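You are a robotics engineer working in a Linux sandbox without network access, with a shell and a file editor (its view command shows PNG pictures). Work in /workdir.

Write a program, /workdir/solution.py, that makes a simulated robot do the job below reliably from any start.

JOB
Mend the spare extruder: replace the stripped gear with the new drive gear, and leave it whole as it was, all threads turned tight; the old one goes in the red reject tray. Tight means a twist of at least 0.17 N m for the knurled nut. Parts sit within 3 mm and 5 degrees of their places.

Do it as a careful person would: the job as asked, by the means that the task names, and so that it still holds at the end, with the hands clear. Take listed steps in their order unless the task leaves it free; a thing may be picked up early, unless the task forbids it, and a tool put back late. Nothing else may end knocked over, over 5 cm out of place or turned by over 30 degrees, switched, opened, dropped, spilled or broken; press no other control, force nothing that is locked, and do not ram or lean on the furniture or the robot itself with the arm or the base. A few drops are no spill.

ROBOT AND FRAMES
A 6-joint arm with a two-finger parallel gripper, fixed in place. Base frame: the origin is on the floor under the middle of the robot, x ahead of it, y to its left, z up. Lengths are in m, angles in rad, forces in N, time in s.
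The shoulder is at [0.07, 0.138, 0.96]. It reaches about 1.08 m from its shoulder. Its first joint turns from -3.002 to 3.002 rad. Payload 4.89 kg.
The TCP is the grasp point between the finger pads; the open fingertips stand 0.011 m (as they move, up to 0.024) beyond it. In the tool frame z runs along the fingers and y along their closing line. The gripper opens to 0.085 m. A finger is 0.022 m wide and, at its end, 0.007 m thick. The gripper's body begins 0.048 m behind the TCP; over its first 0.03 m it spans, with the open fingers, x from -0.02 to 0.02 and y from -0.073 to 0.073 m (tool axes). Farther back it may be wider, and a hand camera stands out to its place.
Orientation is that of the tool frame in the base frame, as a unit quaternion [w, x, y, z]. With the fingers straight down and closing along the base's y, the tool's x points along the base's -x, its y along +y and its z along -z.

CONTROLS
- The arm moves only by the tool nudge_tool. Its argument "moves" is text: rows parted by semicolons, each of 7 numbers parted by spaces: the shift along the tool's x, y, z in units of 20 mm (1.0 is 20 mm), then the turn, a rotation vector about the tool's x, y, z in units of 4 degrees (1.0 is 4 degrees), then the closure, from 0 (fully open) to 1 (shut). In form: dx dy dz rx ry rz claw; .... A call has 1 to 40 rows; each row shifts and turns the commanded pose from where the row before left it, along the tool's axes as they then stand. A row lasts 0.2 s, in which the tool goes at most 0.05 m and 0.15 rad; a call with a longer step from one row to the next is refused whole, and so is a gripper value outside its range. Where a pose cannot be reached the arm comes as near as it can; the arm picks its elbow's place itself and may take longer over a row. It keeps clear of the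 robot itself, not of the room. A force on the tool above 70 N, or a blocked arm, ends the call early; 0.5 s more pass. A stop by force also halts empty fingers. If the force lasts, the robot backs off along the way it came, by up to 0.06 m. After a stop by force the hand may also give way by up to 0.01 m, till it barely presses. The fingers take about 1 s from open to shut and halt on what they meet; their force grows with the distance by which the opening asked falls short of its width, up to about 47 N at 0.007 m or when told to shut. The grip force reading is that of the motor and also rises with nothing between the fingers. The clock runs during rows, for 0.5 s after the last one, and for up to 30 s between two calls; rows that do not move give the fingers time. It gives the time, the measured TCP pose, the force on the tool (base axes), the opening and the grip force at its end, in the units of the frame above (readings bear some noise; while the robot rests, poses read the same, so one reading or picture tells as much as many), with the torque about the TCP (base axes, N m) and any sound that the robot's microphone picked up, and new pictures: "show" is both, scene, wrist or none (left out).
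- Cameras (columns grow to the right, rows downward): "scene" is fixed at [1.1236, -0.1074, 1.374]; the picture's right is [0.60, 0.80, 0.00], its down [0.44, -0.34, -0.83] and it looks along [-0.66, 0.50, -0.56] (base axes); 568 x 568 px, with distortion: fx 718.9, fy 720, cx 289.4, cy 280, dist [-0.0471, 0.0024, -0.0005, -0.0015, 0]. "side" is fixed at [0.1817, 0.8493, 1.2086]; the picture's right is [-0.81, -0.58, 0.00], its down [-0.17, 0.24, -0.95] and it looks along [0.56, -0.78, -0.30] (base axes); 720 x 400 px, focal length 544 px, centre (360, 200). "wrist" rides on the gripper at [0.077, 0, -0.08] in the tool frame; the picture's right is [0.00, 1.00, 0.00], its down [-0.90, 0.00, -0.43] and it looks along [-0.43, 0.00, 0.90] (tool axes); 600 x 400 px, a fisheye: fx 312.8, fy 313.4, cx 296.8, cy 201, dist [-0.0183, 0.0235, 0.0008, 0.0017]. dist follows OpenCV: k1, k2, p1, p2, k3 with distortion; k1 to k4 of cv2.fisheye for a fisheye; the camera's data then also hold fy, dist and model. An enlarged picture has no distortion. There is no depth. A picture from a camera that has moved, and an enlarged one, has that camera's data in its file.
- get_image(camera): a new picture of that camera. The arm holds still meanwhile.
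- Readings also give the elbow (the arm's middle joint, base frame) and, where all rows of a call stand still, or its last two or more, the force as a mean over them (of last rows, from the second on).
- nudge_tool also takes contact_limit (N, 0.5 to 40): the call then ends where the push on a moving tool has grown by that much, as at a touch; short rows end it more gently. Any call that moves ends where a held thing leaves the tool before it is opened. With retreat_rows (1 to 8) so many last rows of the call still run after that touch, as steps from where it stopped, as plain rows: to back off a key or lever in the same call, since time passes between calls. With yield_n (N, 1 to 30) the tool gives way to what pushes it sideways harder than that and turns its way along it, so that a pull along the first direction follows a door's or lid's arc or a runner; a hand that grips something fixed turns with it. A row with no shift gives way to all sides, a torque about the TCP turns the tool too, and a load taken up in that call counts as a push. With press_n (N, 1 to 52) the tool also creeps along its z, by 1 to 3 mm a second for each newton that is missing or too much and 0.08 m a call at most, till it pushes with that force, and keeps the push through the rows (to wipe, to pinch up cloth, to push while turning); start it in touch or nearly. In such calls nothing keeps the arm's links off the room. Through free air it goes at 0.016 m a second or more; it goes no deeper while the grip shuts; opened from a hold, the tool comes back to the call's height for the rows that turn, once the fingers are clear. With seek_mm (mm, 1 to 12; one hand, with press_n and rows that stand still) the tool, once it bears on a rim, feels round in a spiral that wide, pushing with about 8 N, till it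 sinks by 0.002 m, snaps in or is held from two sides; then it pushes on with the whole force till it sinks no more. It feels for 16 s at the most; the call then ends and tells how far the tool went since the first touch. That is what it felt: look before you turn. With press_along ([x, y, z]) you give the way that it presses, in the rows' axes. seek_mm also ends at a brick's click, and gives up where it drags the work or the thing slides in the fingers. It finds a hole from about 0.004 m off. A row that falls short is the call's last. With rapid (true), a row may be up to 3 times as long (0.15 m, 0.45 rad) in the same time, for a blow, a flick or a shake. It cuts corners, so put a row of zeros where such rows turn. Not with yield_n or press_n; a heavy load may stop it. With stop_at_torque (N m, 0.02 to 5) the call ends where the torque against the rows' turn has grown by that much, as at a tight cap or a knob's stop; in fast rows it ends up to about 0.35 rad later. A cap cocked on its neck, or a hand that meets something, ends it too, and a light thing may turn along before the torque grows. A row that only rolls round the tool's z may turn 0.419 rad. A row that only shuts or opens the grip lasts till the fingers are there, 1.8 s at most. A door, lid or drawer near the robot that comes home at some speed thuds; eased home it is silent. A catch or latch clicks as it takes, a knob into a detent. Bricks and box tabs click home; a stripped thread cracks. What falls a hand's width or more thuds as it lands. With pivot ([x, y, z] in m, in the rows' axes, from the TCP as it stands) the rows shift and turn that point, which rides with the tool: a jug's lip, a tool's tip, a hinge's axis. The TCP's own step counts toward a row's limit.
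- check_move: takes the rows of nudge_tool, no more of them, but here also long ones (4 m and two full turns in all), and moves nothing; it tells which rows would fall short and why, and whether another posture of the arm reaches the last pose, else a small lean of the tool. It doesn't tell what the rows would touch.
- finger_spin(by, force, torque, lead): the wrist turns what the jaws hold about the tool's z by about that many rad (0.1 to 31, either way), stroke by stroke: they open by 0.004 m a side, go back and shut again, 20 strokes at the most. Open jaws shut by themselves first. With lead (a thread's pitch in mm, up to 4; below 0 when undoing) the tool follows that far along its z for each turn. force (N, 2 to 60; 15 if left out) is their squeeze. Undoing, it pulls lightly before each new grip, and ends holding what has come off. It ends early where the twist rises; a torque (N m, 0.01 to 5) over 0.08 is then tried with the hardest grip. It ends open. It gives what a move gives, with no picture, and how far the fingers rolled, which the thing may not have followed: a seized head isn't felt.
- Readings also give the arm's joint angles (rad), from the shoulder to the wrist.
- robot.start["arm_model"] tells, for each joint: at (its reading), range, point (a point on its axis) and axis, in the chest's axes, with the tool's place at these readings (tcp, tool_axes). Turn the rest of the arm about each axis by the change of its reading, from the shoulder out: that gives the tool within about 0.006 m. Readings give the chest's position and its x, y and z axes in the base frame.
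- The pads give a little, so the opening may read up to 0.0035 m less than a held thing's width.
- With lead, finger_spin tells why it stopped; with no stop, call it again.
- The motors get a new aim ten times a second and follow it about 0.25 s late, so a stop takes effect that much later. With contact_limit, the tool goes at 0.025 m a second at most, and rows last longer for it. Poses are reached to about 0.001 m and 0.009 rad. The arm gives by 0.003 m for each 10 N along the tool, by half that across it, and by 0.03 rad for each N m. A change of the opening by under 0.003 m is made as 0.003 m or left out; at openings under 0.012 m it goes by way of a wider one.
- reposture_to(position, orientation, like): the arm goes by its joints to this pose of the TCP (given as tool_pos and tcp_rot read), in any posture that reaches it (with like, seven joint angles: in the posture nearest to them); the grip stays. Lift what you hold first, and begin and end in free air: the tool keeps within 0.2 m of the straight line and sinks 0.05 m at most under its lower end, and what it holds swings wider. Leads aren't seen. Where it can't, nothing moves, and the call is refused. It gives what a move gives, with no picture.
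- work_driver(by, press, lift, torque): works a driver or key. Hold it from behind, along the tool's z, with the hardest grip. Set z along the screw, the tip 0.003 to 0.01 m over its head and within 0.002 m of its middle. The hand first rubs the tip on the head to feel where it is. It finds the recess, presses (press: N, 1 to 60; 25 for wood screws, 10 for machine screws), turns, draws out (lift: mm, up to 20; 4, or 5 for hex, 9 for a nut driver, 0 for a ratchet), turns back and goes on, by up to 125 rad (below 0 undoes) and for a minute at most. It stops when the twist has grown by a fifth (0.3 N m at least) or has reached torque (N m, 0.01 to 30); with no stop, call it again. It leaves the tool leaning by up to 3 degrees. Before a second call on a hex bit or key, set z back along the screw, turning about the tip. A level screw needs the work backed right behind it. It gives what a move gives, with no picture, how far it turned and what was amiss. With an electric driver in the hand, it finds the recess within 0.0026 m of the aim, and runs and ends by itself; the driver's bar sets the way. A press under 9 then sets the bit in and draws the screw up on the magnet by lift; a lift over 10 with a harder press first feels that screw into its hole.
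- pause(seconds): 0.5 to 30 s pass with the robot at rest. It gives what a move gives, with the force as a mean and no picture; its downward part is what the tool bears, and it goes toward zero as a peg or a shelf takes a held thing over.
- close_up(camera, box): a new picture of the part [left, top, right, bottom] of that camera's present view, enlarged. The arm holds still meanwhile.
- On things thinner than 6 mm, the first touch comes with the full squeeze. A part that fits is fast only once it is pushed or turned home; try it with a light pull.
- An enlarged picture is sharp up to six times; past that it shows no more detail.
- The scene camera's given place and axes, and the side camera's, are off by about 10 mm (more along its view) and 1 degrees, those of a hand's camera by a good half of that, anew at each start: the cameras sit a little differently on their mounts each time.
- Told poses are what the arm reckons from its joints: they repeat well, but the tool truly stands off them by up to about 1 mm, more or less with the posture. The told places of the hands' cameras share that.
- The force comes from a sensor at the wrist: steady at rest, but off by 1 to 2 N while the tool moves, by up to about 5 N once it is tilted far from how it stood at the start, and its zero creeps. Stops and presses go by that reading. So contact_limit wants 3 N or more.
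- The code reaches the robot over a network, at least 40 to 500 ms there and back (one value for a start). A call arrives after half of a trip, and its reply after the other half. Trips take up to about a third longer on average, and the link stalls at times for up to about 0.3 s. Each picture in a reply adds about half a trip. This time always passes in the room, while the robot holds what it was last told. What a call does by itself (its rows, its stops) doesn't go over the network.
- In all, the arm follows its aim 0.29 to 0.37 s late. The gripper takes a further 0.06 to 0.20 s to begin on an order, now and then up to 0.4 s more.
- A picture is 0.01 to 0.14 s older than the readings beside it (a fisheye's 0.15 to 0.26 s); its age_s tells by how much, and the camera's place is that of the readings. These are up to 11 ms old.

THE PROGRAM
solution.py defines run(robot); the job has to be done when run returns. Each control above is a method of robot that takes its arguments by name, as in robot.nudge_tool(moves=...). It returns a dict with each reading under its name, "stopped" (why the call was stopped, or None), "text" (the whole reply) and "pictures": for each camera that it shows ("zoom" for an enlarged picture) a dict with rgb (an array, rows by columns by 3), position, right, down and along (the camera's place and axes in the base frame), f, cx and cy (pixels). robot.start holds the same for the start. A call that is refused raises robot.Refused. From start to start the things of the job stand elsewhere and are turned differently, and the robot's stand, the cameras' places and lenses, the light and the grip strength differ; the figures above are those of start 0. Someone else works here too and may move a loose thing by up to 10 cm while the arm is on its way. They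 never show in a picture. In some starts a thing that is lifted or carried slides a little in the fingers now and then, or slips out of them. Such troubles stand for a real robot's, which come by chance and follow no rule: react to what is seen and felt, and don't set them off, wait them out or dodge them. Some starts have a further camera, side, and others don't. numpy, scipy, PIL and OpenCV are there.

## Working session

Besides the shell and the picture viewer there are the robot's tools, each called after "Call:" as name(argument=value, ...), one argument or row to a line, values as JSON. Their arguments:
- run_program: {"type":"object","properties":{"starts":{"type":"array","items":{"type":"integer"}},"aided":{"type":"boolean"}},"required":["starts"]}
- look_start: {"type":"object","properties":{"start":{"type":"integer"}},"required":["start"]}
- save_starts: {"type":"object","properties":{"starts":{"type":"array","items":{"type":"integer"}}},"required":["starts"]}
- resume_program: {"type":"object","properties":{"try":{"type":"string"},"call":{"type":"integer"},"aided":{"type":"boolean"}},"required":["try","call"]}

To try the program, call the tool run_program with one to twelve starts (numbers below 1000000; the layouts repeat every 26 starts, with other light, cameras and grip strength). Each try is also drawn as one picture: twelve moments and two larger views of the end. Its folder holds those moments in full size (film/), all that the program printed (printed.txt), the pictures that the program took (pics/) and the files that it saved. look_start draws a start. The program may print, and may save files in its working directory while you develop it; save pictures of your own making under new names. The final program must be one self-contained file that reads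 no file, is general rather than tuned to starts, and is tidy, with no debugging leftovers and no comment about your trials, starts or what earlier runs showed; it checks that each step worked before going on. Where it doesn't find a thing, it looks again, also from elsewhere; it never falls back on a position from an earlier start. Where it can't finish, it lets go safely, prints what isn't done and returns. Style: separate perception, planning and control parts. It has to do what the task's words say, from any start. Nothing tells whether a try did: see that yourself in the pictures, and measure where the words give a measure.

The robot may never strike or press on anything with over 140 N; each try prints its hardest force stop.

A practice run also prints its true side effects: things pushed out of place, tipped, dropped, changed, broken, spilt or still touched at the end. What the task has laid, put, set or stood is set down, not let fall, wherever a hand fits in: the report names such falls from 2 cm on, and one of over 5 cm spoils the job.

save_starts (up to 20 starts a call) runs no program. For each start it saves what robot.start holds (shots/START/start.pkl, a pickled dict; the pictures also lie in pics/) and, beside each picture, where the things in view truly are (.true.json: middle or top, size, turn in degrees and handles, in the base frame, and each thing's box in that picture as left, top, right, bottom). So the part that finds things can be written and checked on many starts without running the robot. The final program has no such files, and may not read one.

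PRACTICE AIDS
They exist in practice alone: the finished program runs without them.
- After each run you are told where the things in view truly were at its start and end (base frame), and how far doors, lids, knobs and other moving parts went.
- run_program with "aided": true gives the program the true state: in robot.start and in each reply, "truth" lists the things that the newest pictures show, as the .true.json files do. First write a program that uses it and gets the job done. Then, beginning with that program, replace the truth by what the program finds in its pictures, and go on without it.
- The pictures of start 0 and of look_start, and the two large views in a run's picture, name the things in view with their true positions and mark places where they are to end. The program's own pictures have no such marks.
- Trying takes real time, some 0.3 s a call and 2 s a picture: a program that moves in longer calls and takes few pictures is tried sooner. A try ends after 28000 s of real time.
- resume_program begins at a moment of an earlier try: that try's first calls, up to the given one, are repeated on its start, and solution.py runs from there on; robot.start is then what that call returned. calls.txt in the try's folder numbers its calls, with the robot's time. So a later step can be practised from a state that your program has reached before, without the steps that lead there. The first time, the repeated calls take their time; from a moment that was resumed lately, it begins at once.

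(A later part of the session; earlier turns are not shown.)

Call:
run_program(
  starts=[104,105,106,107,108,109,110,111,112,113,114,115],
  aided=false,
)

```text
start 104: the program ran to its end; ended at 942 s after 379 calls; force stops 0; side effects: none; picture: runs/032_start104/film.png
truly, at the start (base frame, m): spare extruder middle [0.771, 0.254, 0.868], turned -110.0 degrees; motor pinion middle [0.787, 0.287, 0.889], turned -92.0 degrees; new drive gear middle [0.64, 0.489, 0.839], turned -1.0 degrees; gear cover middle [0.774, 0.253, 0.91], turned -110.0 degrees; knurled nut middle [0.795, 0.31, 0.916], turned -110.0 degrees; knurled nut middle [0.754, 0.197, 0.916], turned -110.0 degrees; stripped gear middle [0.774, 0.253, 0.89], turned -110.0 degrees; red reject tray top [0.605, 0.357, 0.824], turned -45.0 degrees; spray bottle trigger middle [0.702, 0.631, 1.0], turned to -0.0 degrees (shut 0.0, open 20.0); red reject tray middle [0.605, 0.357, 0.832], turned -45.0 degrees
truly, at the end (base frame, m): spare extruder middle [0.771, 0.255, 0.868], turned -110.0 degrees; motor pinion middle [0.787, 0.288, 0.889], turned -90.0 degrees; new drive gear middle [0.774, 0.254, 0.89], turned -1.0 degrees; gear cover middle [0.774, 0.254, 0.91], turned -110.0 degrees; knurled nut middle [0.795, 0.31, 0.916], turned -78.0 degrees; knurled nut middle [0.753, 0.198, 0.916], turned -34.0 degrees; stripped gear middle [0.604, 0.355, 0.834], turned -110.0 degrees; red reject tray top [0.605, 0.357, 0.824], turned -45.0 degrees; printer plug middle [0.967, 0.458, 0.867], turned -45.0 degrees; dryer plug middle [0.886, 0.54, 0.867], turned -45.0 degrees; red reject tray middle [0.605, 0.357, 0.832], turned -45.0 degrees; parts board middle [0.687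, 0.474, 0.829], turned -38.0 degrees; lamp plug middle [1.049, 0.377, 0.867], turned -45.0 degrees; spray bottle trigger middle [0.702, 0.631, 1.0], turned to -0.0 degrees (shut 0.0, open 20.0); alcohol spray bottle middle [0.728, 0.615, 0.932], turned -31.0 degrees; lamp head middle [1.134, 0.13, 0.977], turned to -0.0 degrees (shut 0.0, open 60.0)
truly, parts that move: spray bottle trigger turns from 0 (shut) to 20 (open) degrees: -0 at the start, -0 to -0 on the way, -0 at the end; lamp head turns from 0 (shut) to 60 (open) degrees: -0 at the start, -0 to -0 on the way, -0 at the end; lamp neck turns from 0 (shut) to 50 (open) degrees: -0.1 at the start, -0.1 to -0.1 on the way, -0.1 at the end
[379] The extruder is mended.

start 105: the program ran to its end; ended at 820 s after 353 calls; force stops 0; side effects: none; picture: runs/032_start105/film.png
truly, at the start (base frame, m): spare extruder middle [0.797, 0.253, 0.868], turned 15.0 degrees; motor pinion middle [0.762, 0.247, 0.889], turned 33.0 degrees; new drive gear middle [0.772, 0.475, 0.838], turned 150.0 degrees; gear cover middle [0.796, 0.256, 0.91], turned 15.0 degrees; knurled nut middle [0.738, 0.24, 0.916], turned 15.0 degrees; knurled nut middle [0.854, 0.272, 0.916], turned 15.0 degrees; stripped gear middle [0.796, 0.256, 0.89], turned 15.0 degrees; red reject tray top [0.534, 0.428, 0.824], turned -45.0 degrees; red reject tray middle [0.534, 0.428, 0.832], turned -45.0 degrees; parts board middle [0.704, 0.453, 0.829], turned -41.0 degrees
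truly, at the end (base frame, m): spare extruder middle [0.797, 0.253, 0.868], turned 15.0 degrees; motor pinion middle [0.761, 0.247, 0.889], turned 34.0 degrees; new drive gear middle [0.796, 0.256, 0.89], turned 151.0 degrees; gear cover middle [0.796, 0.256, 0.91], turned 15.0 degrees; knurled nut middle [0.738, 0.24, 0.916], turned 62.0 degrees; knurled nut middle [0.854, 0.272, 0.916], turned 166.0 degrees; stripped gear middle [0.533, 0.428, 0.834], turned 15.0 degrees; red reject tray top [0.534, 0.428, 0.824], turned -45.0 degrees; lamp head middle [1.063, 0.201, 0.977], turned to -0.0 degrees (shut 0.0, open 60.0); lamp plug middle [0.978, 0.448, 0.867], turned -45.0 degrees; printer plug middle [0.897, 0.529, 0.867], turned -45.0 degrees; parts board middle [0.704, 0.453, 0.829], turned -42.0 degrees; lamp neck middle [1.152, 0.119, 0.986], turned to -0.1 degrees (shut 0.0, open 50.0); dryer plug middle [0.815, 0.61, 0.867], turned -45.0 degrees; masking tape middle [1.131, 0.566, 1.112], turned -45.0 degrees; usb stick middle [1.195, 0.502, 1.104], turned 35.0 degrees
truly, parts that move: lamp head turns from 0 (shut) to 60 (open) degrees: -0 at the start, -0 to -0 on the way, -0 at the end; lamp neck turns from 0 (shut) to 50 (open) degrees: -0.1 at the start, -0.1 to -0.1 on the way, -0.1 at the end; spray bottle trigger turns from 0 (shut) to 20 (open) degrees: -0 at the start, -0 to -0 on the way, -0 at the end
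[353] The extruder is mended.

start 106: the program ran to its end; ended at 854 s after 391 calls; force stops 0; side effects: none; picture: runs/032_start106/film.png
truly, at the start (base frame, m): spare extruder middle [0.831, 0.191, 0.868], turned -52.0 degrees; motor pinion middle [0.812, 0.221, 0.889], turned -34.0 degrees; new drive gear middle [0.897, 0.31, 0.83], turned -180.0 degrees; gear cover middle [0.834, 0.193, 0.91], turned -52.0 degrees; knurled nut middle [0.797, 0.24, 0.916], turned -52.0 degrees; knurled nut middle [0.871, 0.146, 0.916], turned -52.0 degrees; stripped gear middle [0.834, 0.193, 0.89], turned -52.0 degrees; red reject tray top [0.64, 0.322, 0.824], turned -45.0 degrees; red reject tray middle [0.64, 0.322, 0.832], turned -45.0 degrees
truly, at the end (base frame, m): spare extruder middle [0.831, 0.191, 0.868], turned -52.0 degrees; motor pinion middle [0.812, 0.221, 0.889], turned -14.0 degrees; new drive gear middle [0.834, 0.193, 0.89], turned 165.0 degrees; gear cover middle [0.834, 0.193, 0.91], turned -51.0 degrees; knurled nut middle [0.797, 0.24, 0.916], turned 130.0 degrees; knurled nut middle [0.871, 0.146, 0.916], turned -156.0 degrees; stripped gear middle [0.64, 0.321, 0.834], turned -53.0 degrees; red reject tray top [0.64, 0.322, 0.824], turned -45.0 degrees; lamp head middle [1.169, 0.095, 0.977], turned to -0.0 degrees (shut 0.0, open 60.0); lamp plug middle [1.084, 0.342, 0.867], turned -45.0 degrees; printer plug middle [1.003, 0.423, 0.867], turned -45.0 degrees; red reject tray middle [0.64, 0.322, 0.832], turned -45.0 degrees; parts board middle [0.739, 0.421, 0.829], turned -45.0 degrees; dryer plug middle [0.921, 0.504, 0.867], turned -45.0 degrees; lamp neck middle [1.258, 0.013, 0.986], turned to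 -0.1 degrees (shut 0.0, open 50.0)
truly, parts that move: lamp head turns from 0 (shut) to 60 (open) degrees: -0 at the start, -0 to -0 on the way, -0 at the end; spray bottle trigger turns from 0 (shut) to 20 (open) degrees: -0 at the start, -0 to -0 on the way, -0 at the end; lamp switch turns from -12 (shut) to 12 (open) degrees: -12 at the start, -12 to -12 on the way, -12 at the end; lamp neck turns from 0 (shut) to 50 (open) degrees: -0.1 at the start, -0.1 to -0.1 on the way, -0.1 at the end
[158] While trying to take off the gear cover: stopped in row 5: the held thing left the tool; the commanded pose is now the measured one
[391] The extruder is mended.

start 107: the program ran to its end; ended at 819 s after 365 calls; force stops 0; side effects: none; picture: runs/032_start107/film.png
truly, at the start (base frame, m): spare extruder middle [0.883, 0.164, 0.868], turned -52.0 degrees; motor pinion middle [0.863, 0.194, 0.889], turned -34.0 degrees; new drive gear middle [0.852, 0.334, 0.83], turned 42.0 degrees; gear cover middle [0.885, 0.166, 0.91], turned -52.0 degrees; knurled nut middle [0.848, 0.213, 0.916], turned -52.0 degrees; knurled nut middle [0.923, 0.119, 0.916], turned -52.0 degrees; stripped gear middle [0.885, 0.166, 0.89], turned -52.0 degrees; red reject tray top [0.711, 0.322, 0.824], turned -45.0 degrees; red reject tray middle [0.711, 0.322, 0.832], turned -45.0 degrees
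truly, at the end (base frame, m): spare extruder middle [0.883, 0.164, 0.868], turned -51.0 degrees; motor pinion middle [0.863, 0.194, 0.889], turned -28.0 degrees; new drive gear middle [0.885, 0.166, 0.89], turned 42.0 degrees; gear cover middle [0.885, 0.166, 0.91], turned -51.0 degrees; knurled nut middle [0.848, 0.213, 0.916], turned 132.0 degrees; knurled nut middle [0.923, 0.119, 0.916], turned 165.0 degrees; stripped gear middle [0.711, 0.321, 0.834], turned -52.0 degrees; red reject tray top [0.711, 0.322, 0.824], turned -45.0 degrees; red reject tray middle [0.711, 0.322, 0.832], turned -45.0 degrees; lamp head middle [1.24, 0.095, 0.977], turned to -0.0 degrees (shut 0.0, open 60.0); parts board middle [0.81, 0.421, 0.829], turned -45.0 degrees; lamp plug middle [1.155, 0.342, 0.867], turned -45.0 degrees; printer plug middle [1.073, 0.423, 0.867], turned -45.0 degrees
truly, parts that move: spray bottle trigger turns from 0 (shut) to 20 (open) degrees: -0 at the start, -0 to -0 on the way, -0 at the end; lamp head turns from 0 (shut) to 60 (open) degrees: -0 at the start, -0 to -0 on the way, -0 at the end
[365] The extruder is mended.

start 108: the program ran to its end; ended at 888 s after 374 calls; force stops 0; side effects: none; picture: runs/032_start108/film.png
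truly, at the start (base frame, m): spare extruder middle [0.793, 0.301, 0.868], turned -34.0 degrees; motor pinion middle [0.765, 0.324, 0.889], turned -16.0 degrees; new drive gear middle [0.603, 0.446, 0.841], turned 51.0 degrees; gear cover middle [0.795, 0.304, 0.91], turned -34.0 degrees; knurled nut middle [0.745, 0.338, 0.916], turned -34.0 degrees; knurled nut middle [0.844, 0.27, 0.916], turned -34.0 degrees; stripped gear middle [0.795, 0.304, 0.89], turned -34.0 degrees; red reject tray top [0.569, 0.322, 0.824], turned -45.0 degrees
truly, at the end (base frame, m): spare extruder middle [0.793, 0.3, 0.868], turned -35.0 degrees; motor pinion middle [0.765, 0.323, 0.889], turned -17.0 degrees; new drive gear middle [0.795, 0.303, 0.89], turned 50.0 degrees; gear cover middle [0.795, 0.303, 0.91], turned -35.0 degrees; knurled nut middle [0.745, 0.337, 0.916], turned -174.0 degrees; knurled nut middle [0.844, 0.269, 0.916], turned 177.0 degrees; stripped gear middle [0.57, 0.321, 0.834], turned -34.0 degrees; red reject tray top [0.569, 0.322, 0.824], turned -45.0 degrees; printer plug middle [0.932, 0.423, 0.867], turned -45.0 degrees; lamp plug middle [1.013, 0.342, 0.867], turned -45.0 degrees; dryer plug middle [0.851, 0.504, 0.867], turned -45.0 degrees; lamp head middle [1.099, 0.095, 0.977], turned to -0.0 degrees (shut 0.0, open 60.0); masking tape middle [1.167, 0.46, 1.112], turned -45.0 degrees; spray bottle trigger middle [0.667, 0.596, 1.0], turned to -0.0 degrees (shut 0.0, open 20.0); red reject tray middle [0.569, 0.322, 0.832], turned -45.0 degrees; alcohol spray bottle middle [0.693, 0.58, 0.932], turned -31.0 degrees
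truly, parts that move: lamp head turns from 0 (shut) to 60 (open) degrees: -0 at the start, -0 to -0 on the way, -0 at the end; spray bottle trigger turns from 0 (shut) to 20 (open) degrees: -0 at the start, -0 to -0 on the way, -0 at the end; lamp neck turns from 0 (shut) to 50 (open) degrees: -0.1 at the start, -0.1 to -0.1 on the way, -0.1 at the end; lamp switch turns from -12 (shut) to 12 (open) degrees: -12 at the start, -12 to -12 on the way, -12 at the end
[374] The extruder is mended.

start 109: the program ran to its end; ended at 941 s after 372 calls; force stops 0; side effects: none; picture: runs/032_start109/film.png
truly, at the start (base frame, m): spare extruder middle [0.763, 0.195, 0.868], turned -20.0 degrees; motor pinion middle [0.73, 0.21, 0.889], turned -2.0 degrees; new drive gear middle [0.722, 0.504, 0.841], turned -78.0 degrees; gear cover middle [0.764, 0.198, 0.91], turned -20.0 degrees; knurled nut middle [0.708, 0.219, 0.916], turned -20.0 degrees; knurled nut middle [0.82, 0.177, 0.916], turned -20.0 degrees; stripped gear middle [0.764, 0.198, 0.89], turned -20.0 degrees; red reject tray top [0.499, 0.392, 0.824], turned -45.0 degrees; red reject tray middle [0.499, 0.392, 0.832], turned -45.0 degrees; parts board middle [0.705, 0.477, 0.829], turned -56.0 degrees; spray bottle trigger middle [0.596, 0.666, 1.0], turned to -0.0 degrees (shut 0.0, open 20.0); alcohol spray bottle middle [0.622, 0.651, 0.932], turned -31.0 degrees; dryer plug middle [0.78, 0.575, 0.867], turned -45.0 degrees; printer plug middle [0.861, 0.494, 0.867], turned -45.0 degrees
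truly, at the end (base frame, m): spare extruder middle [0.762, 0.194, 0.868], turned -20.0 degrees; motor pinion middle [0.73, 0.21, 0.889], turned 0.0 degrees; new drive gear middle [0.763, 0.198, 0.89], turned -77.0 degrees; gear cover middle [0.764, 0.197, 0.91], turned -20.0 degrees; knurled nut middle [0.707, 0.218, 0.916], turned 142.0 degrees; knurled nut middle [0.82, 0.177, 0.916], turned 175.0 degrees; stripped gear middle [0.499, 0.392, 0.834], turned -21.0 degrees; red reject tray top [0.499, 0.392, 0.824], turned -45.0 degrees; lamp head middle [1.028, 0.166, 0.977], turned to -0.0 degrees (shut 0.0, open 60.0); lamp neck middle [1.116, 0.084, 0.986], turned to -0.1 degrees (shut 0.0, open 50.0); lamp plug middle [0.943, 0.412, 0.867], turned -45.0 degrees; printer plug middle [0.861, 0.494, 0.867], turned -45.0 degrees; desk lamp middle [1.125, 0.098, 0.882], turned -45.0 degrees; parts board middle [0.705, 0.477, 0.829], turned -56.0 degrees; usb stick middle [1.16, 0.467, 1.104], turned 35.0 degrees; masking tape middle [1.096, 0.53, 1.112], turned -45.0 degrees
truly, parts that move: spray bottle trigger turns from 0 (shut) to 20 (open) degrees: -0 at the start, -0 to -0 on the way, -0 at the end; lamp head turns from 0 (shut) to 60 (open) degrees: -0 at the start, -0 to -0 on the way, -0 at the end; lamp neck turns from 0 (shut) to 50 (open) degrees: -0.1 at the start, -0.1 to -0.1 on the way, -0.1 at the end
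[372] The extruder is mended.

start 110: the program ran to its end; ended at 923 s after 338 calls; force stops 0; side effects: none; picture: runs/032_start110/film.png
truly, at the start (base frame, m): spare extruder middle [0.738, 0.403, 0.868], turned -37.0 degrees; motor pinion middle [0.712, 0.428, 0.889], turned -19.0 degrees; new drive gear middle [0.641, 0.306, 0.83], turned -48.0 degrees; gear cover middle [0.741, 0.406, 0.91], turned -37.0 degrees; knurled nut middle [0.693, 0.442, 0.916], turned -37.0 degrees; knurled nut middle [0.788, 0.37, 0.916], turned -37.0 degrees; stripped gear middle [0.741, 0.406, 0.89], turned -37.0 degrees; red reject tray top [0.528, 0.377, 0.824], turned -45.0 degrees; red reject tray middle [0.528, 0.377, 0.832], turned -45.0 degrees; parts board middle [0.598, 0.491, 0.829], turned -45.0 degrees; spray bottle trigger middle [0.596, 0.666, 1.0], turned to -0.0 degrees (shut 0.0, open 20.0)
truly, at the end (base frame, m): spare extruder middle [0.737, 0.402, 0.868], turned -36.0 degrees; motor pinion middle [0.711, 0.426, 0.889], turned -22.0 degrees; new drive gear middle [0.74, 0.405, 0.89], turned -47.0 degrees; gear cover middle [0.74, 0.405, 0.91], turned -36.0 degrees; knurled nut middle [0.691, 0.441, 0.916], turned 1.0 degrees; knurled nut middle [0.788, 0.369, 0.916], turned -171.0 degrees; stripped gear middle [0.528, 0.376, 0.834], turned -37.0 degrees; red reject tray top [0.528, 0.377, 0.824], turned -45.0 degrees; printer plug middle [0.861, 0.494, 0.867], turned -45.0 degrees; lamp plug middle [0.943, 0.412, 0.867], turned -45.0 degrees; dryer plug middle [0.78, 0.575, 0.867], turned -45.0 degrees; lamp head middle [1.028, 0.166, 0.977], turned to -0.0 degrees (shut 0.0, open 60.0); masking tape middle [1.096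, 0.53, 1.112], turned -45.0 degrees; parts board middle [0.598, 0.491, 0.829], turned -45.0 degrees; spray bottle trigger middle [0.596, 0.666, 1.0], turned to -0.0 degrees (shut 0.0, open 20.0); alcohol spray bottle middle [0.622, 0.651, 0.932], turned -31.0 degrees
truly, parts that move: spray bottle trigger turns from 0 (shut) to 20 (open) degrees: -0 at the start, -0 to -0 on the way, -0 at the end; lamp head turns from 0 (shut) to 60 (open) degrees: -0 at the start, -0 to -0 on the way, -0 at the end; lamp neck turns from 0 (shut) to 50 (open) degrees: -0.1 at the start, -0.1 to -0.1 on the way, -0.1 at the end
[338] The extruder is mended.

start 111: the program ran to its end; ended at 920 s after 386 calls; force stops 0; side effects: none; picture: runs/032_start111/film.png
truly, at the start (base frame, m): spare extruder middle [0.925, 0.097, 0.868], turned -15.0 degrees; motor pinion middle [0.891, 0.11, 0.889], turned 3.0 degrees; new drive gear middle [0.811, 0.212, 0.831], turned -140.0 degrees; gear cover middle [0.926, 0.101, 0.91], turned -15.0 degrees; knurled nut middle [0.868, 0.116, 0.916], turned -15.0 degrees; knurled nut middle [0.984, 0.085, 0.916], turned -15.0 degrees; stripped gear middle [0.926, 0.101, 0.89], turned -15.0 degrees; red reject tray top [0.64, 0.251, 0.824], turned -45.0 degrees
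truly, at the end (base frame, m): spare extruder middle [0.922, 0.096, 0.868], turned -15.0 degrees; motor pinion middle [0.889, 0.109, 0.889], turned 3.0 degrees; new drive gear middle [0.923, 0.099, 0.89], turned -140.0 degrees; gear cover middle [0.924, 0.1, 0.91], turned -14.0 degrees; knurled nut middle [0.865, 0.115, 0.916], turned -156.0 degrees; knurled nut middle [0.981, 0.084, 0.916], turned 169.0 degrees; stripped gear middle [0.639, 0.251, 0.834], turned -14.0 degrees; red reject tray top [0.64, 0.251, 0.824], turned -45.0 degrees; lamp head middle [1.169, 0.025, 0.977], turned to -0.0 degrees (shut 0.0, open 60.0); lamp plug middle [1.084, 0.271, 0.867], turned -45.0 degrees; printer plug middle [1.003, 0.353, 0.867], turned -45.0 degrees; red reject tray middle [0.64, 0.251, 0.832], turned -45.0 degrees; parts board middle [0.739, 0.35, 0.829], turned -45.0 degrees; dryer plug middle [0.921, 0.434, 0.867], turned -45.0 degrees; lamp neck middle [1.258, -0.057, 0.986], turned to -0.1 degrees (shut 0.0, open 50.0)
truly, parts that move: lamp head turns from 0 (shut) to 60 (open) degrees: -0 at the start, -0 to -0 on the way, -0 at the end; lamp neck turns from 0 (shut) to 50 (open) degrees: -0.1 at the start, -0.1 to -0.1 on the way, -0.1 at the end; spray bottle trigger turns from 0 (shut) to 20 (open) degrees: -0 at the start, -0 to -0 on the way, -0 at the end
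[386] The extruder is mended.

start 112: the program ran to its end; ended at 1339 s after 699 calls; force stops 0; side effects: none; picture: runs/032_start112/film.png
truly, at the start (base frame, m): spare extruder middle [0.844, 0.267, 0.868], turned -62.0 degrees; motor pinion middle [0.83, 0.3, 0.889], turned -44.0 degrees; new drive gear middle [0.665, 0.345, 0.83], turned -131.0 degrees; gear cover middle [0.847, 0.268, 0.91], turned -62.0 degrees; knurled nut middle [0.818, 0.321, 0.916], turned -62.0 degrees; knurled nut middle [0.876, 0.216, 0.916], turned -62.0 degrees; stripped gear middle [0.847, 0.268, 0.89], turned -62.0 degrees; red reject tray top [0.569, 0.393, 0.824], turned -45.0 degrees
truly, at the end (base frame, m): spare extruder middle [0.843, 0.266, 0.868], turned -62.0 degrees; motor pinion middle [0.83, 0.299, 0.889], turned -44.0 degrees; new drive gear middle [0.846, 0.268, 0.89], turned -131.0 degrees; gear cover middle [0.847, 0.267, 0.91], turned -62.0 degrees; knurled nut middle [0.78, 0.543, 0.832], turned -95.0 degrees; knurled nut middle [0.887, 0.117, 0.827], turned -57.0 degrees; stripped gear middle [0.569, 0.393, 0.834], turned -61.0 degrees; red reject tray top [0.569, 0.393, 0.824], turned -45.0 degrees; lamp head middle [1.098, 0.166, 0.977], turned to -0.0 degrees (shut 0.0, open 60.0); lamp plug middle [1.013, 0.413, 0.867], turned -45.0 degrees; printer plug middle [0.932, 0.494, 0.867], turned -45.0 degrees; dryer plug middle [0.85, 0.575, 0.867], turned -45.0 degrees; parts board middle [0.668, 0.492, 0.829], turned -45.0 degrees; red reject tray middle [0.569, 0.393, 0.832], turned -45.0 degrees; lamp neck middle [1.187, 0.085, 0.986], turned to -0.1 degrees (shut 0.0, open 50.0); masking tape middle [1.167, 0.531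, 1.112], turned -45.0 degrees
truly, parts that move: lamp head turns from 0 (shut) to 60 (open) degrees: -0 at the start, -0 to -0 on the way, -0 at the end; lamp neck turns from 0 (shut) to 50 (open) degrees: -0.1 at the start, -0.1 to -0.1 on the way, -0.1 at the end; spray bottle trigger turns from 0 (shut) to 20 (open) degrees: -0 at the start, -0 to -0 on the way, -0 at the end
[238] While trying to fit and tighten the first knurled nut: the fingers closed to 0 mm instead of 24 mm
[341] While trying to fit and tighten the first knurled nut: the first knurled nut was not found
[448] While trying to fit and tighten the first knurled nut: the first knurled nut was not found
[654] While trying to fit and tighten the first knurled nut: no way to get at the first knurled nut
[662] While trying to fit and tighten the first knurled nut: no way to get at the first knurled nut
[669] While trying to fit and tighten the first knurled nut: no way to get at the first knurled nut
[675] While trying to fit and tighten the first knurled nut: no way to get at the first knurled nut
[682] While trying to fit and tighten the first knurled nut: no way to get at the first knurled nut
[689] While trying to fit and tighten the first knurled nut: no way to get at the first knurled nut
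[696] While trying to fit and tighten the first knurled nut: no way to get at the first knurled nut
[699] Not done: fit and tighten the first knurled nut; fit and tighten the second knurled nut; slide the extruder back to its place

start 113: the program ran to its end; ended at 901 s after 349 calls; force stops 0; side effects: none; picture: runs/032_start113/film.png
truly, at the start (base frame, m): spare extruder middle [0.741, 0.209, 0.868], turned -47.0 degrees; motor pinion middle [0.719, 0.238, 0.889], turned -29.0 degrees; new drive gear middle [0.813, 0.406, 0.839], turned 114.0 degrees; gear cover middle [0.743, 0.211, 0.91], turned -47.0 degrees; knurled nut middle [0.703, 0.256, 0.916], turned -47.0 degrees; knurled nut middle [0.784, 0.167, 0.916], turned -47.0 degrees; stripped gear middle [0.743, 0.211, 0.89], turned -47.0 degrees; red reject tray top [0.569, 0.322, 0.824], turned -45.0 degrees; red reject tray middle [0.569, 0.322, 0.832], turned -45.0 degrees; spray bottle trigger middle [0.667, 0.596, 1.0], turned to -0.0 degrees (shut 0.0, open 20.0); alcohol spray bottle middle [0.693, 0.58, 0.932], turned -31.0 degrees; sponge middle [0.601, 0.651, 0.836]; parts board middle [0.76, 0.415, 0.829], turned -37.0 degrees; sanding block middle [0.506, 0.711, 0.835], turned 67.0 degrees
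truly, at the end (base frame, m): spare extruder middle [0.741, 0.209, 0.868], turned -48.0 degrees; motor pinion middle [0.719, 0.238, 0.889], turned -30.0 degrees; new drive gear middle [0.744, 0.212, 0.89], turned 120.0 degrees; gear cover middle [0.743, 0.211, 0.91], turned -48.0 degrees; knurled nut middle [0.703, 0.256, 0.916], turned 170.0 degrees; knurled nut middle [0.784, 0.167, 0.916], turned -174.0 degrees; stripped gear middle [0.57, 0.321, 0.834], turned -47.0 degrees; red reject tray top [0.569, 0.322, 0.824], turned -45.0 degrees; lamp head middle [1.099, 0.095, 0.977], turned to -0.0 degrees (shut 0.0, open 60.0); lamp plug middle [1.013, 0.342, 0.867], turned -45.0 degrees; printer plug middle [0.932, 0.423, 0.867], turned -45.0 degrees; parts board middle [0.76, 0.415, 0.829], turned -37.0 degrees; red reject tray middle [0.569, 0.322, 0.832], turned -45.0 degrees; dryer plug middle [0.851, 0.504, 0.867], turned -45.0 degrees
truly, parts that move: spray bottle trigger turns from 0 (shut) to 20 (open) degrees: -0 at the start, -0 to -0 on the way, -0 at the end; lamp head turns from 0 (shut) to 60 (open) degrees: -0 at the start, -0 to -0 on the way, -0 at the end
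[349] The extruder is mended.

start 114: the program ran to its end; ended at 892 s after 384 calls; force stops 0; side effects: none; picture: runs/032_start114/film.png
truly, at the start (base frame, m): spare extruder middle [0.871, 0.3, 0.868], turned -46.0 degrees; motor pinion middle [0.849, 0.328, 0.889], turned -28.0 degrees; new drive gear middle [0.998, 0.347, 0.83], turned 143.0 degrees; gear cover middle [0.874, 0.302, 0.91], turned -46.0 degrees; knurled nut middle [0.832, 0.345, 0.916], turned -46.0 degrees; knurled nut middle [0.915, 0.259, 0.916], turned -46.0 degrees; stripped gear middle [0.874, 0.302, 0.89], turned -46.0 degrees; red reject tray top [0.71, 0.393, 0.824], turned -45.0 degrees
truly, at the end (base frame, m): spare extruder middle [0.87, 0.301, 0.868], turned -45.0 degrees; motor pinion middle [0.847, 0.328, 0.889], turned -29.0 degrees; new drive gear middle [0.872, 0.303, 0.89], turned 149.0 degrees; gear cover middle [0.872, 0.303, 0.91], turned -45.0 degrees; knurled nut middle [0.83, 0.346, 0.916], turned 122.0 degrees; knurled nut middle [0.914, 0.261, 0.916], turned -5.0 degrees; stripped gear middle [0.71, 0.392, 0.834], turned -43.0 degrees; red reject tray top [0.71, 0.393, 0.824], turned -45.0 degrees; red reject tray middle [0.71, 0.393, 0.832], turned -45.0 degrees; parts board middle [0.809, 0.492, 0.829], turned -45.0 degrees; printer plug middle [1.073, 0.494, 0.867], turned -45.0 degrees; spray bottle trigger middle [0.808, 0.667, 1.0], turned to -0.0 degrees (shut 0.0, open 20.0); dryer plug middle [0.992, 0.575, 0.867], turned -45.0 degrees; lamp plug middle [1.155, 0.413, 0.867], turned -45.0 degrees; alcohol spray bottle middle [0.834, 0.651, 0.932], turned -31.0 degrees; lamp head middle [1.24, 0.166, 0.977],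 turned to -0.0 degrees (shut 0.0, open 60.0)
truly, parts that move: lamp head turns from 0 (shut) to 60 (open) degrees: -0 at the start, -0 to -0 on the way, -0 at the end; spray bottle trigger turns from 0 (shut) to 20 (open) degrees: -0 at the start, -0 to -0 on the way, -0 at the end; lamp switch turns from -12 (shut) to 12 (open) degrees: -12 at the start, -12 to -12 on the way, -12 at the end; lamp neck turns from 0 (shut) to 50 (open) degrees: -0.1 at the start, -0.1 to -0.1 on the way, -0.1 at the end
[384] The extruder is mended.

start 115: the program ran to its end; ended at 794 s after 348 calls; force stops 0; side effects: none; picture: runs/032_start115/film.png
truly, at the start (base frame, m): spare extruder middle [0.847, 0.166, 0.868], turned -40.0 degrees; motor pinion middle [0.821, 0.192, 0.889], turned -22.0 degrees; new drive gear middle [0.797, 0.322, 0.839], turned 128.0 degrees; gear cover middle [0.849, 0.169, 0.91], turned -40.0 degrees; knurled nut middle [0.803, 0.208, 0.916], turned -40.0 degrees; knurled nut middle [0.895, 0.13, 0.916], turned -40.0 degrees; stripped gear middle [0.849, 0.169, 0.89], turned -40.0 degrees; red reject tray top [0.604, 0.287, 0.824], turned -45.0 degrees
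truly, at the end (base frame, m): spare extruder middle [0.846, 0.166, 0.868], turned -40.0 degrees; motor pinion middle [0.821, 0.192, 0.889], turned -22.0 degrees; new drive gear middle [0.849, 0.168, 0.89], turned 124.0 degrees; gear cover middle [0.849, 0.168, 0.91], turned -40.0 degrees; knurled nut middle [0.803, 0.207, 0.916], turned 4.0 degrees; knurled nut middle [0.894, 0.13, 0.916], turned 150.0 degrees; stripped gear middle [0.605, 0.286, 0.834], turned -41.0 degrees; red reject tray top [0.604, 0.287, 0.824], turned -45.0 degrees; lamp head middle [1.134, 0.06, 0.977], turned to -0.0 degrees (shut 0.0, open 60.0); lamp plug middle [1.049, 0.307, 0.867], turned -45.0 degrees; printer plug middle [0.967, 0.388, 0.867], turned -45.0 degrees; parts board middle [0.792, 0.364, 0.829], turned -39.0 degrees; lamp neck middle [1.223, -0.022, 0.986], turned to -0.1 degrees (shut 0.0, open 50.0); dryer plug middle [0.886, 0.469, 0.867], turned -45.0 degrees; red reject tray middle [0.604, 0.287, 0.832], turned -45.0 degrees; masking tape middle [1.202, 0.425, 1.112], turned -45.0 degrees
truly, parts that move: lamp head turns from 0 (shut) to 60 (open) degrees: -0 at the start, -0 to -0 on the way, -0 at the end; spray bottle trigger turns from 0 (shut) to 20 (open) degrees: -0 at the start, -0 to -0 on the way, -0 at the end; lamp neck turns from 0 (shut) to 50 (open) degrees: -0.1 at the start, -0.1 to -0.1 on the way, -0.1 at the end
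[348] The extruder is mended.
```

```bash
cd /workdir; cat lg.sh; grep -n "first knurled" runs/032_start112/log.txt | head -60 | cut -c1-220
```

```text
#!/bin/bash
# lg.sh run from to [all]
awk -F'[][ ]' -v a=$2 -v b=$3 '$2>=a && $2<=b' runs/$1/log.txt | { if [ -z "$4" ]; then grep -v '     run '; else cat; fi; } | sed -E 's/stopped in row ([0-9]+): the force on the tool changed.*/STOP force r\1/; s/stopped in row ([0-9]+): the torque.*/STOP torque r\1/; s/contact_limit/cl/; s/stop_at_torque/st/; s/knurled //; s/  +/ /g' | cut -c1-200
53:[52 88.0] == take off the first knurled nut 
58:[57 97.4]   confirm first knurled nut [-0.3 -1.1  0. ] 0.74 
89:[87 199.0]   hold first knurled nut 0.64 
92:[89 204.1]   laid first knurled nut height -2.3 
95:[92 207.8]   confirm first knurled nut [ 0.5 -1.   0. ] 0.76 
251:[220 479.2] == fit and tighten the first knurled nut 
256:[225 489.7]   confirm first knurled nut [1.8 0.3 0. ] 0.65 
257:[225 489.7]   grasp first knurled nut w 0.024 cost 0.00 lean 0 yaw 60 
262:[229 495.8]   hold first knurled nut 0.55 
268:[234 503.1]   hold first knurled nut 0.61 
276:[238 520.4] PRINT While trying to fit and tighten the first knurled nut: the fingers closed to 0 mm instead of 24 mm 
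293:[252 542.4]   find first knurled nut [0.818 0.32  0.921] [0.8231 0.3246 0.8981] tilt 28.0 0.24 
307:[267 566.4]   find first knurled nut [0.868 0.322 0.84 ] [0.8703 0.3081 0.8413] tilt 58.2 0.00 
317:[274 578.9]   find first knurled nut [0.903 0.257 0.84 ] [0.918  0.2716 0.852 ] tilt 98.5 0.21 
326:[280 588.8]   find first knurled nut [0.806 0.295 0.888] [0.8134 0.2912 0.8806] tilt 94.9 0.22 
334:[285 597.4]   find first knurled nut [0.853 0.315 0.888] [0.8465 0.3198 0.8845] tilt 84.5 0.14 
342:[292 610.1]   find first knurled nut [0.887 0.115 0.826] [0.8871 0.1166 0.8195] tilt 3.0 0.61 
348:[297 617.2]   find first knurled nut [0.878 0.134 0.846] [0.8871 0.1169 0.8194] tilt 2.9 0.64 
357:[303 626.0]   find first knurled nut [0.869 0.153 0.866] [0.8618 0.1635 0.8596] tilt 84.9 0.20 
381:[330 674.5]   find first knurled nut [0.887 0.115 0.826] [0.8867 0.1167 0.8203] tilt 1.9 0.55 
387:[335 683.2]   find first knurled nut [0.878 0.122 0.846] [0.8871 0.1169 0.8193] tilt 3.2 0.56 
396:[341 693.9]   find first knurled nut [0.725 0.401 0.876] [0.7128 0.4102 0.8801] tilt 100.3 0.23 
397:[341 693.9] PRINT While trying to fit and tighten the first knurled nut: the first knurled nut was not found 
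414:[355 717.6]   find first knurled nut [0.818 0.321 0.921] [0.8122 0.3104 0.9295] tilt 88.1 0.11 
429:[371 743.7]   find first knurled nut [0.866 0.328 0.84 ] [0.8514 0.3245 0.8545] tilt 58.8 0.00 
440:[379 757.3]   find first knurled nut [0.903 0.258 0.84 ] [0.9193 0.2699 0.8528] tilt 100.3 0.23 
450:[386 770.3]   find first knurled nut [0.806 0.293 0.888] [0.8122 0.2927 0.8817] tilt 95.3 0.20 
459:[392 781.6]   find first knurled nut [0.876 0.308 0.84 ] [0.8887 0.3093 0.82  ] tilt 80.6 0.28 
467:[399 793.7]   find first knurled nut [0.879 0.133 0.846] [0.8872 0.1171 0.8196] tilt 3.4 0.63 
476:[405 802.4]   find first knurled nut [0.87  0.152 0.866] [0.8569 0.1597 0.8595] tilt 91.9 0.23 
484:[410 811.3]   find first knurled nut [0.861 0.172 0.886] [0.8508 0.1679 0.8763] tilt 90.9 0.19 
510:[439 860.8]   find first knurled nut [0.887 0.116 0.826] [0.8873 0.1168 0.8197] tilt 3.4 0.49 
515:[443 868.0]   find first knurled nut [0.879 0.122 0.846] [0.8871 0.1168 0.8195] tilt 3.0 0.62 
523:[448 875.0]   find first knurled nut [0.868 0.133 0.866] [0.881  0.1399 0.8546] tilt 25.6 0.17 
524:[448 875.0] PRINT While trying to fit and tighten the first knurled nut: the first knurled nut was not found 
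544:[465 904.1]   find first knurled nut [0.818 0.321 0.921] [0.8126 0.3095 0.921 ] tilt 87.9 0.16 
557:[479 928.5]   find first knurled nut [0.868 0.323 0.84 ] [0.8709 0.3088 0.84  ] tilt 58.2 0.00 
567:[486 940.5]   find first knurled nut [0.903 0.258 0.84 ] [0.918 0.273 0.851] tilt 101.5 0.25 
575:[491 948.7]   find first knurled nut [0.801 0.303 0.888] [0.8068 0.2909 0.88  ] tilt 76.2 0.28 
584:[497 958.5]   find first knurled nut [0.846 0.293 0.92 ] [0.843  0.2881 0.9   ] tilt 37.5 0.39 
591:[503 970.1]   find first knurled nut [0.887 0.114 0.826] [0.887  0.1168 0.8198] tilt 3.2 0.59 
597:[508 977.3]   find first knurled nut [0.878 0.133 0.846] [0.8873 0.1167 0.819 ] tilt 2.7 0.67 
604:[512 983.1]   find first knurled nut [0.869 0.153 0.866] [0.8565 0.1602 0.8595] tilt 91.6 0.23 
630:[541 1034.1]   find first knurled nut [0.888 0.116 0.826] [0.887  0.1168 0.8202] tilt 3.0 0.58 
636:[546 1042.7]   find first knurled nut [0.881 0.12  0.846] [0.8874 0.1169 0.8194] tilt 3.2 0.61 
645:[552 1052.4]   find first knurled nut [0.664 0.25  0.866] [0.6624 0.2495 0.8526] tilt 91.4 0.20 
649:[556 1061.6]   confirm first knurled nut [-2.9 -4.7  0. ] 0.19 
660:[564 1072.4]   find first knurled nut [0.839 0.287 0.906] [0.8369 0.2796 0.8961] tilt 79.0 0.39 
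674:[579 1096.4]   find first knurled nut [0.864 0.332 0.84 ] [0.8521 0.3194 0.8207] tilt 0.0 0.00 
683:[585 1106.8]   find first knurled nut [0.902 0.259 0.84 ] [0.9038 0.2562 0.8762] tilt 101.2 0.18 
692:[591 1116.2]   find first knurled nut [0.807 0.292 0.888] [0.8083 0.2973 0.8833] tilt 103.1 0.13 
702:[598 1127.4]   find first knurled nut [0.847 0.317 0.888] [0.8633 0.3121 0.8771] tilt 80.1 0.16 
709:[604 1139.3]   find first knurled nut [0.89  0.117 0.826] [0.8872 0.1167 0.8196] tilt 3.0 0.61 
715:[609 1146.5]   find first knurled nut [0.885 0.125 0.846] [0.8875 0.1168 0.8192] tilt 2.9 0.66 
723:[614 1153.4]   find first knurled nut [0.879 0.134 0.866] [0.8733 0.1266 0.8796] tilt 92.3 0.18 
749:[643 1203.5]   find first knurled nut [0.888 0.116 0.826] [0.8873 0.1167 0.8197] tilt 3.6 0.49 
755:[648 1212.3]   find first knurled nut [0.879 0.121 0.846] [0.8874 0.1169 0.8198] tilt 2.9 0.63 
764:[654 1222.0]   find first knurled nut [0.661 0.247 0.826] [0.6613 0.2368 0.8177] tilt 89.7 0.17 
765:[654 1222.0] PRINT While trying to fit and tighten the first knurled nut: no way to get at the first knurled nut 
774:[662 1243.0] PRINT While trying to fit and tighten the first knurled nut: no way to get at the first knurled nut 
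```

```bash
cd /workdir; ./lg.sh 032_start112 225 250 all | cut -c1-260
```

```text
[225 489.7] confirm first nut [1.8 0.3 0. ] 0.65 
[225 489.7] grasp first nut w 0.024 cost 0.00 lean 0 yaw 60 
[226 492.3] run 8 {'cl': 8} 492.3 [0.7194, 0.2763, 0.8458] e [-0.3 -0.2 -0.5] yaw 60.1 F [0.9, -0.7, 0.1] Tz 0.0 w 0.0343 0.0 
[227 494.0] run 2 494.0 [0.7194, 0.2764, 0.8459] e [-0.3 -0.1 -0.4] yaw 60.1 F [0.8, -0.7, -0.1] Tz 0.01 w 0.0242 44.1 
[228 495.8] run 5 {'cl': 12} 495.8 [0.7194, 0.2762, 0.8622] e [-0.3 -0.3 -0.1] yaw 60.1 F [0.0, -0.7, -0.3] Tz 0.0 w 0.0242 43.7 
[229 495.8] in hand: firm [-0.55 -0.39 -0. ] 0.55 slid [ 0.52 -0.3 -1.27] tip 2.2 0.60 
[229 495.8] hold first nut 0.55 
[230 499.6] run 12 499.6 [0.8177, 0.3187, 0.9696] e [ 0.4 -0.1 -0.8] yaw 118.2 F [0.1, -0.5, -0.2] Tz -0.01 w 0.0242 43.4 
[231 501.8] run 6 {'cl': 6.0} 501.8 [0.8178, 0.3184, 0.9547] e [ 0.5 -0.4 -0.7] yaw 118.2 F [0.2, -0.9, -0.4] Tz 0.02 w 0.0242 44.0 
[232 503.1] run 3 503.1 [0.8177, 0.3184, 0.9546] e [ 0.4 -0.4 -0.8] yaw 118.7 F [0.1, -1.3, 0.0] Tz 0.02 w 0.0242 44.0 
[233 503.1] confirm extruder [ 1.2 -0.3 0. ] 0.71 
[234 503.1] in hand: firm [-0.64 0.14 0. ] 0.61 slid [ 0.66 0.18 -1.5 ] tip 2.1 0.62 
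[234 503.1] hold first nut 0.61 
[235 505.1] run 3 {'cl': 6.0} 505.1 [0.8191, 0.3186, 0.9557] e [-0. 0.5 0.4] yaw 118.7 F [0.1, -0.5, 0.1] Tz 0.03 w 0.0242 43.1 
[236 509.2] run 16 {'cl': 4} 509.2 [0.819, 0.3184, 0.9428] e [-0.1 0.3 3.2] yaw 118.7 F [0.9, -0.3, 1.3] Tz 0.03 w 0.0242 43.8 STOP force r16
[236 509.2] nut met the stud at 5.7 
[236 509.2] first swing 180 
[237 515.2] run 26 {'st': 0.1} 515.2 [0.8175, 0.3205, 0.9427] e [-0.3 -0.5 1.4] yaw -61.6 F [0.1, -0.9, 3.5] Tz 0.01 w 0.0242 43.5 
[238 520.4] HEARD ['heard: thud'] 
[238 520.4] run 13 520.4 [0.8177, 0.3191, 0.9434] e [-0.8 -0.4 -0.6] yaw 118.7 F [0.2, -0.9, 0.1] Tz 0.01 w 0.0 35.8 
[238 520.4] PRINT While trying to fit and tighten the first nut: the fingers closed to 0 mm instead of 24 mm 
[239 522.9] run 6 522.9 [0.8177, 0.3191, 0.9434] e [-0.8 -0.4 -0.6] yaw 118.7 F [-0.1, -0.9, -0.1] Tz 0.01 w 0.03 0.1 
[240 525.1] run 7 {'cl': 15} 525.1 [0.8176, 0.3193, 0.9739] e [-0.9 -0.2 -0.1] yaw 118.7 F [1.4, -0.8, -0.3] Tz 0.01 w 0.03 0.0 
[241 526.9] run 1 526.9 [0.8176, 0.3193, 0.9737] e [-0.9 -0.2 -0.3] yaw 118.7 F [1.5, -0.8, -0.4] Tz 0.0 w 0.0846 0.0 
[242 528.0] run 2 528.0 [0.8326, 0.2922, 0.9684] e [ 0.1 -0.2 0.6] yaw 118.2 F [0.6, -0.3, 0.0] Tz 0.0 w 0.0846 0.1 
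[243 530.4] run 8 {'cl': 6.0} 530.4 [0.8471, 0.2668, 0.9628] e [0.4 0.2 0.6] yaw 118.2 F [0.5, -0.3, 0.2] Tz 0.0 w 0.0846 0.1 
[244 531.7] run 3 531.7 [0.8465, 0.2664, 0.962] e [-0.2 -0.2 -0.2] yaw 118.7 F [0.6, 0.0, -0.2] Tz 0.01 w 0.0846 0.2 
[246 535.1] run 12 {'cl': 6.0} 535.1 [0.8466, 0.2665, 0.962] e [-0.1 -0.1 -0.2] yaw 38.3 F [0.7, -0.7, 0.0] Tz 0.01 w 0.0846 0.1 
[247 535.1] roll 0 tilt 1 0.62 174 
[247 535.1] find extruder [0.847 0.267 0.867] [0.8466 0.2666 0.8193] tilt 0.0 0.62 
[248 536.9] run 2 536.9 [0.8323, 0.2938, 0.9704] e [ 0.3 -0.1 0.8] yaw 38.3 F [0.5, -0.8, -0.3] Tz 0.0 w 0.0846 0.0 
[249 539.4] run 9 {'cl': 6.0} 539.4 [0.8183, 0.3201, 0.9766] e [-0.1 0.4 -0.1] yaw 38.4 F [0.3, -1.2, -0.4] Tz 0.0 w 0.0846 0.0 
```

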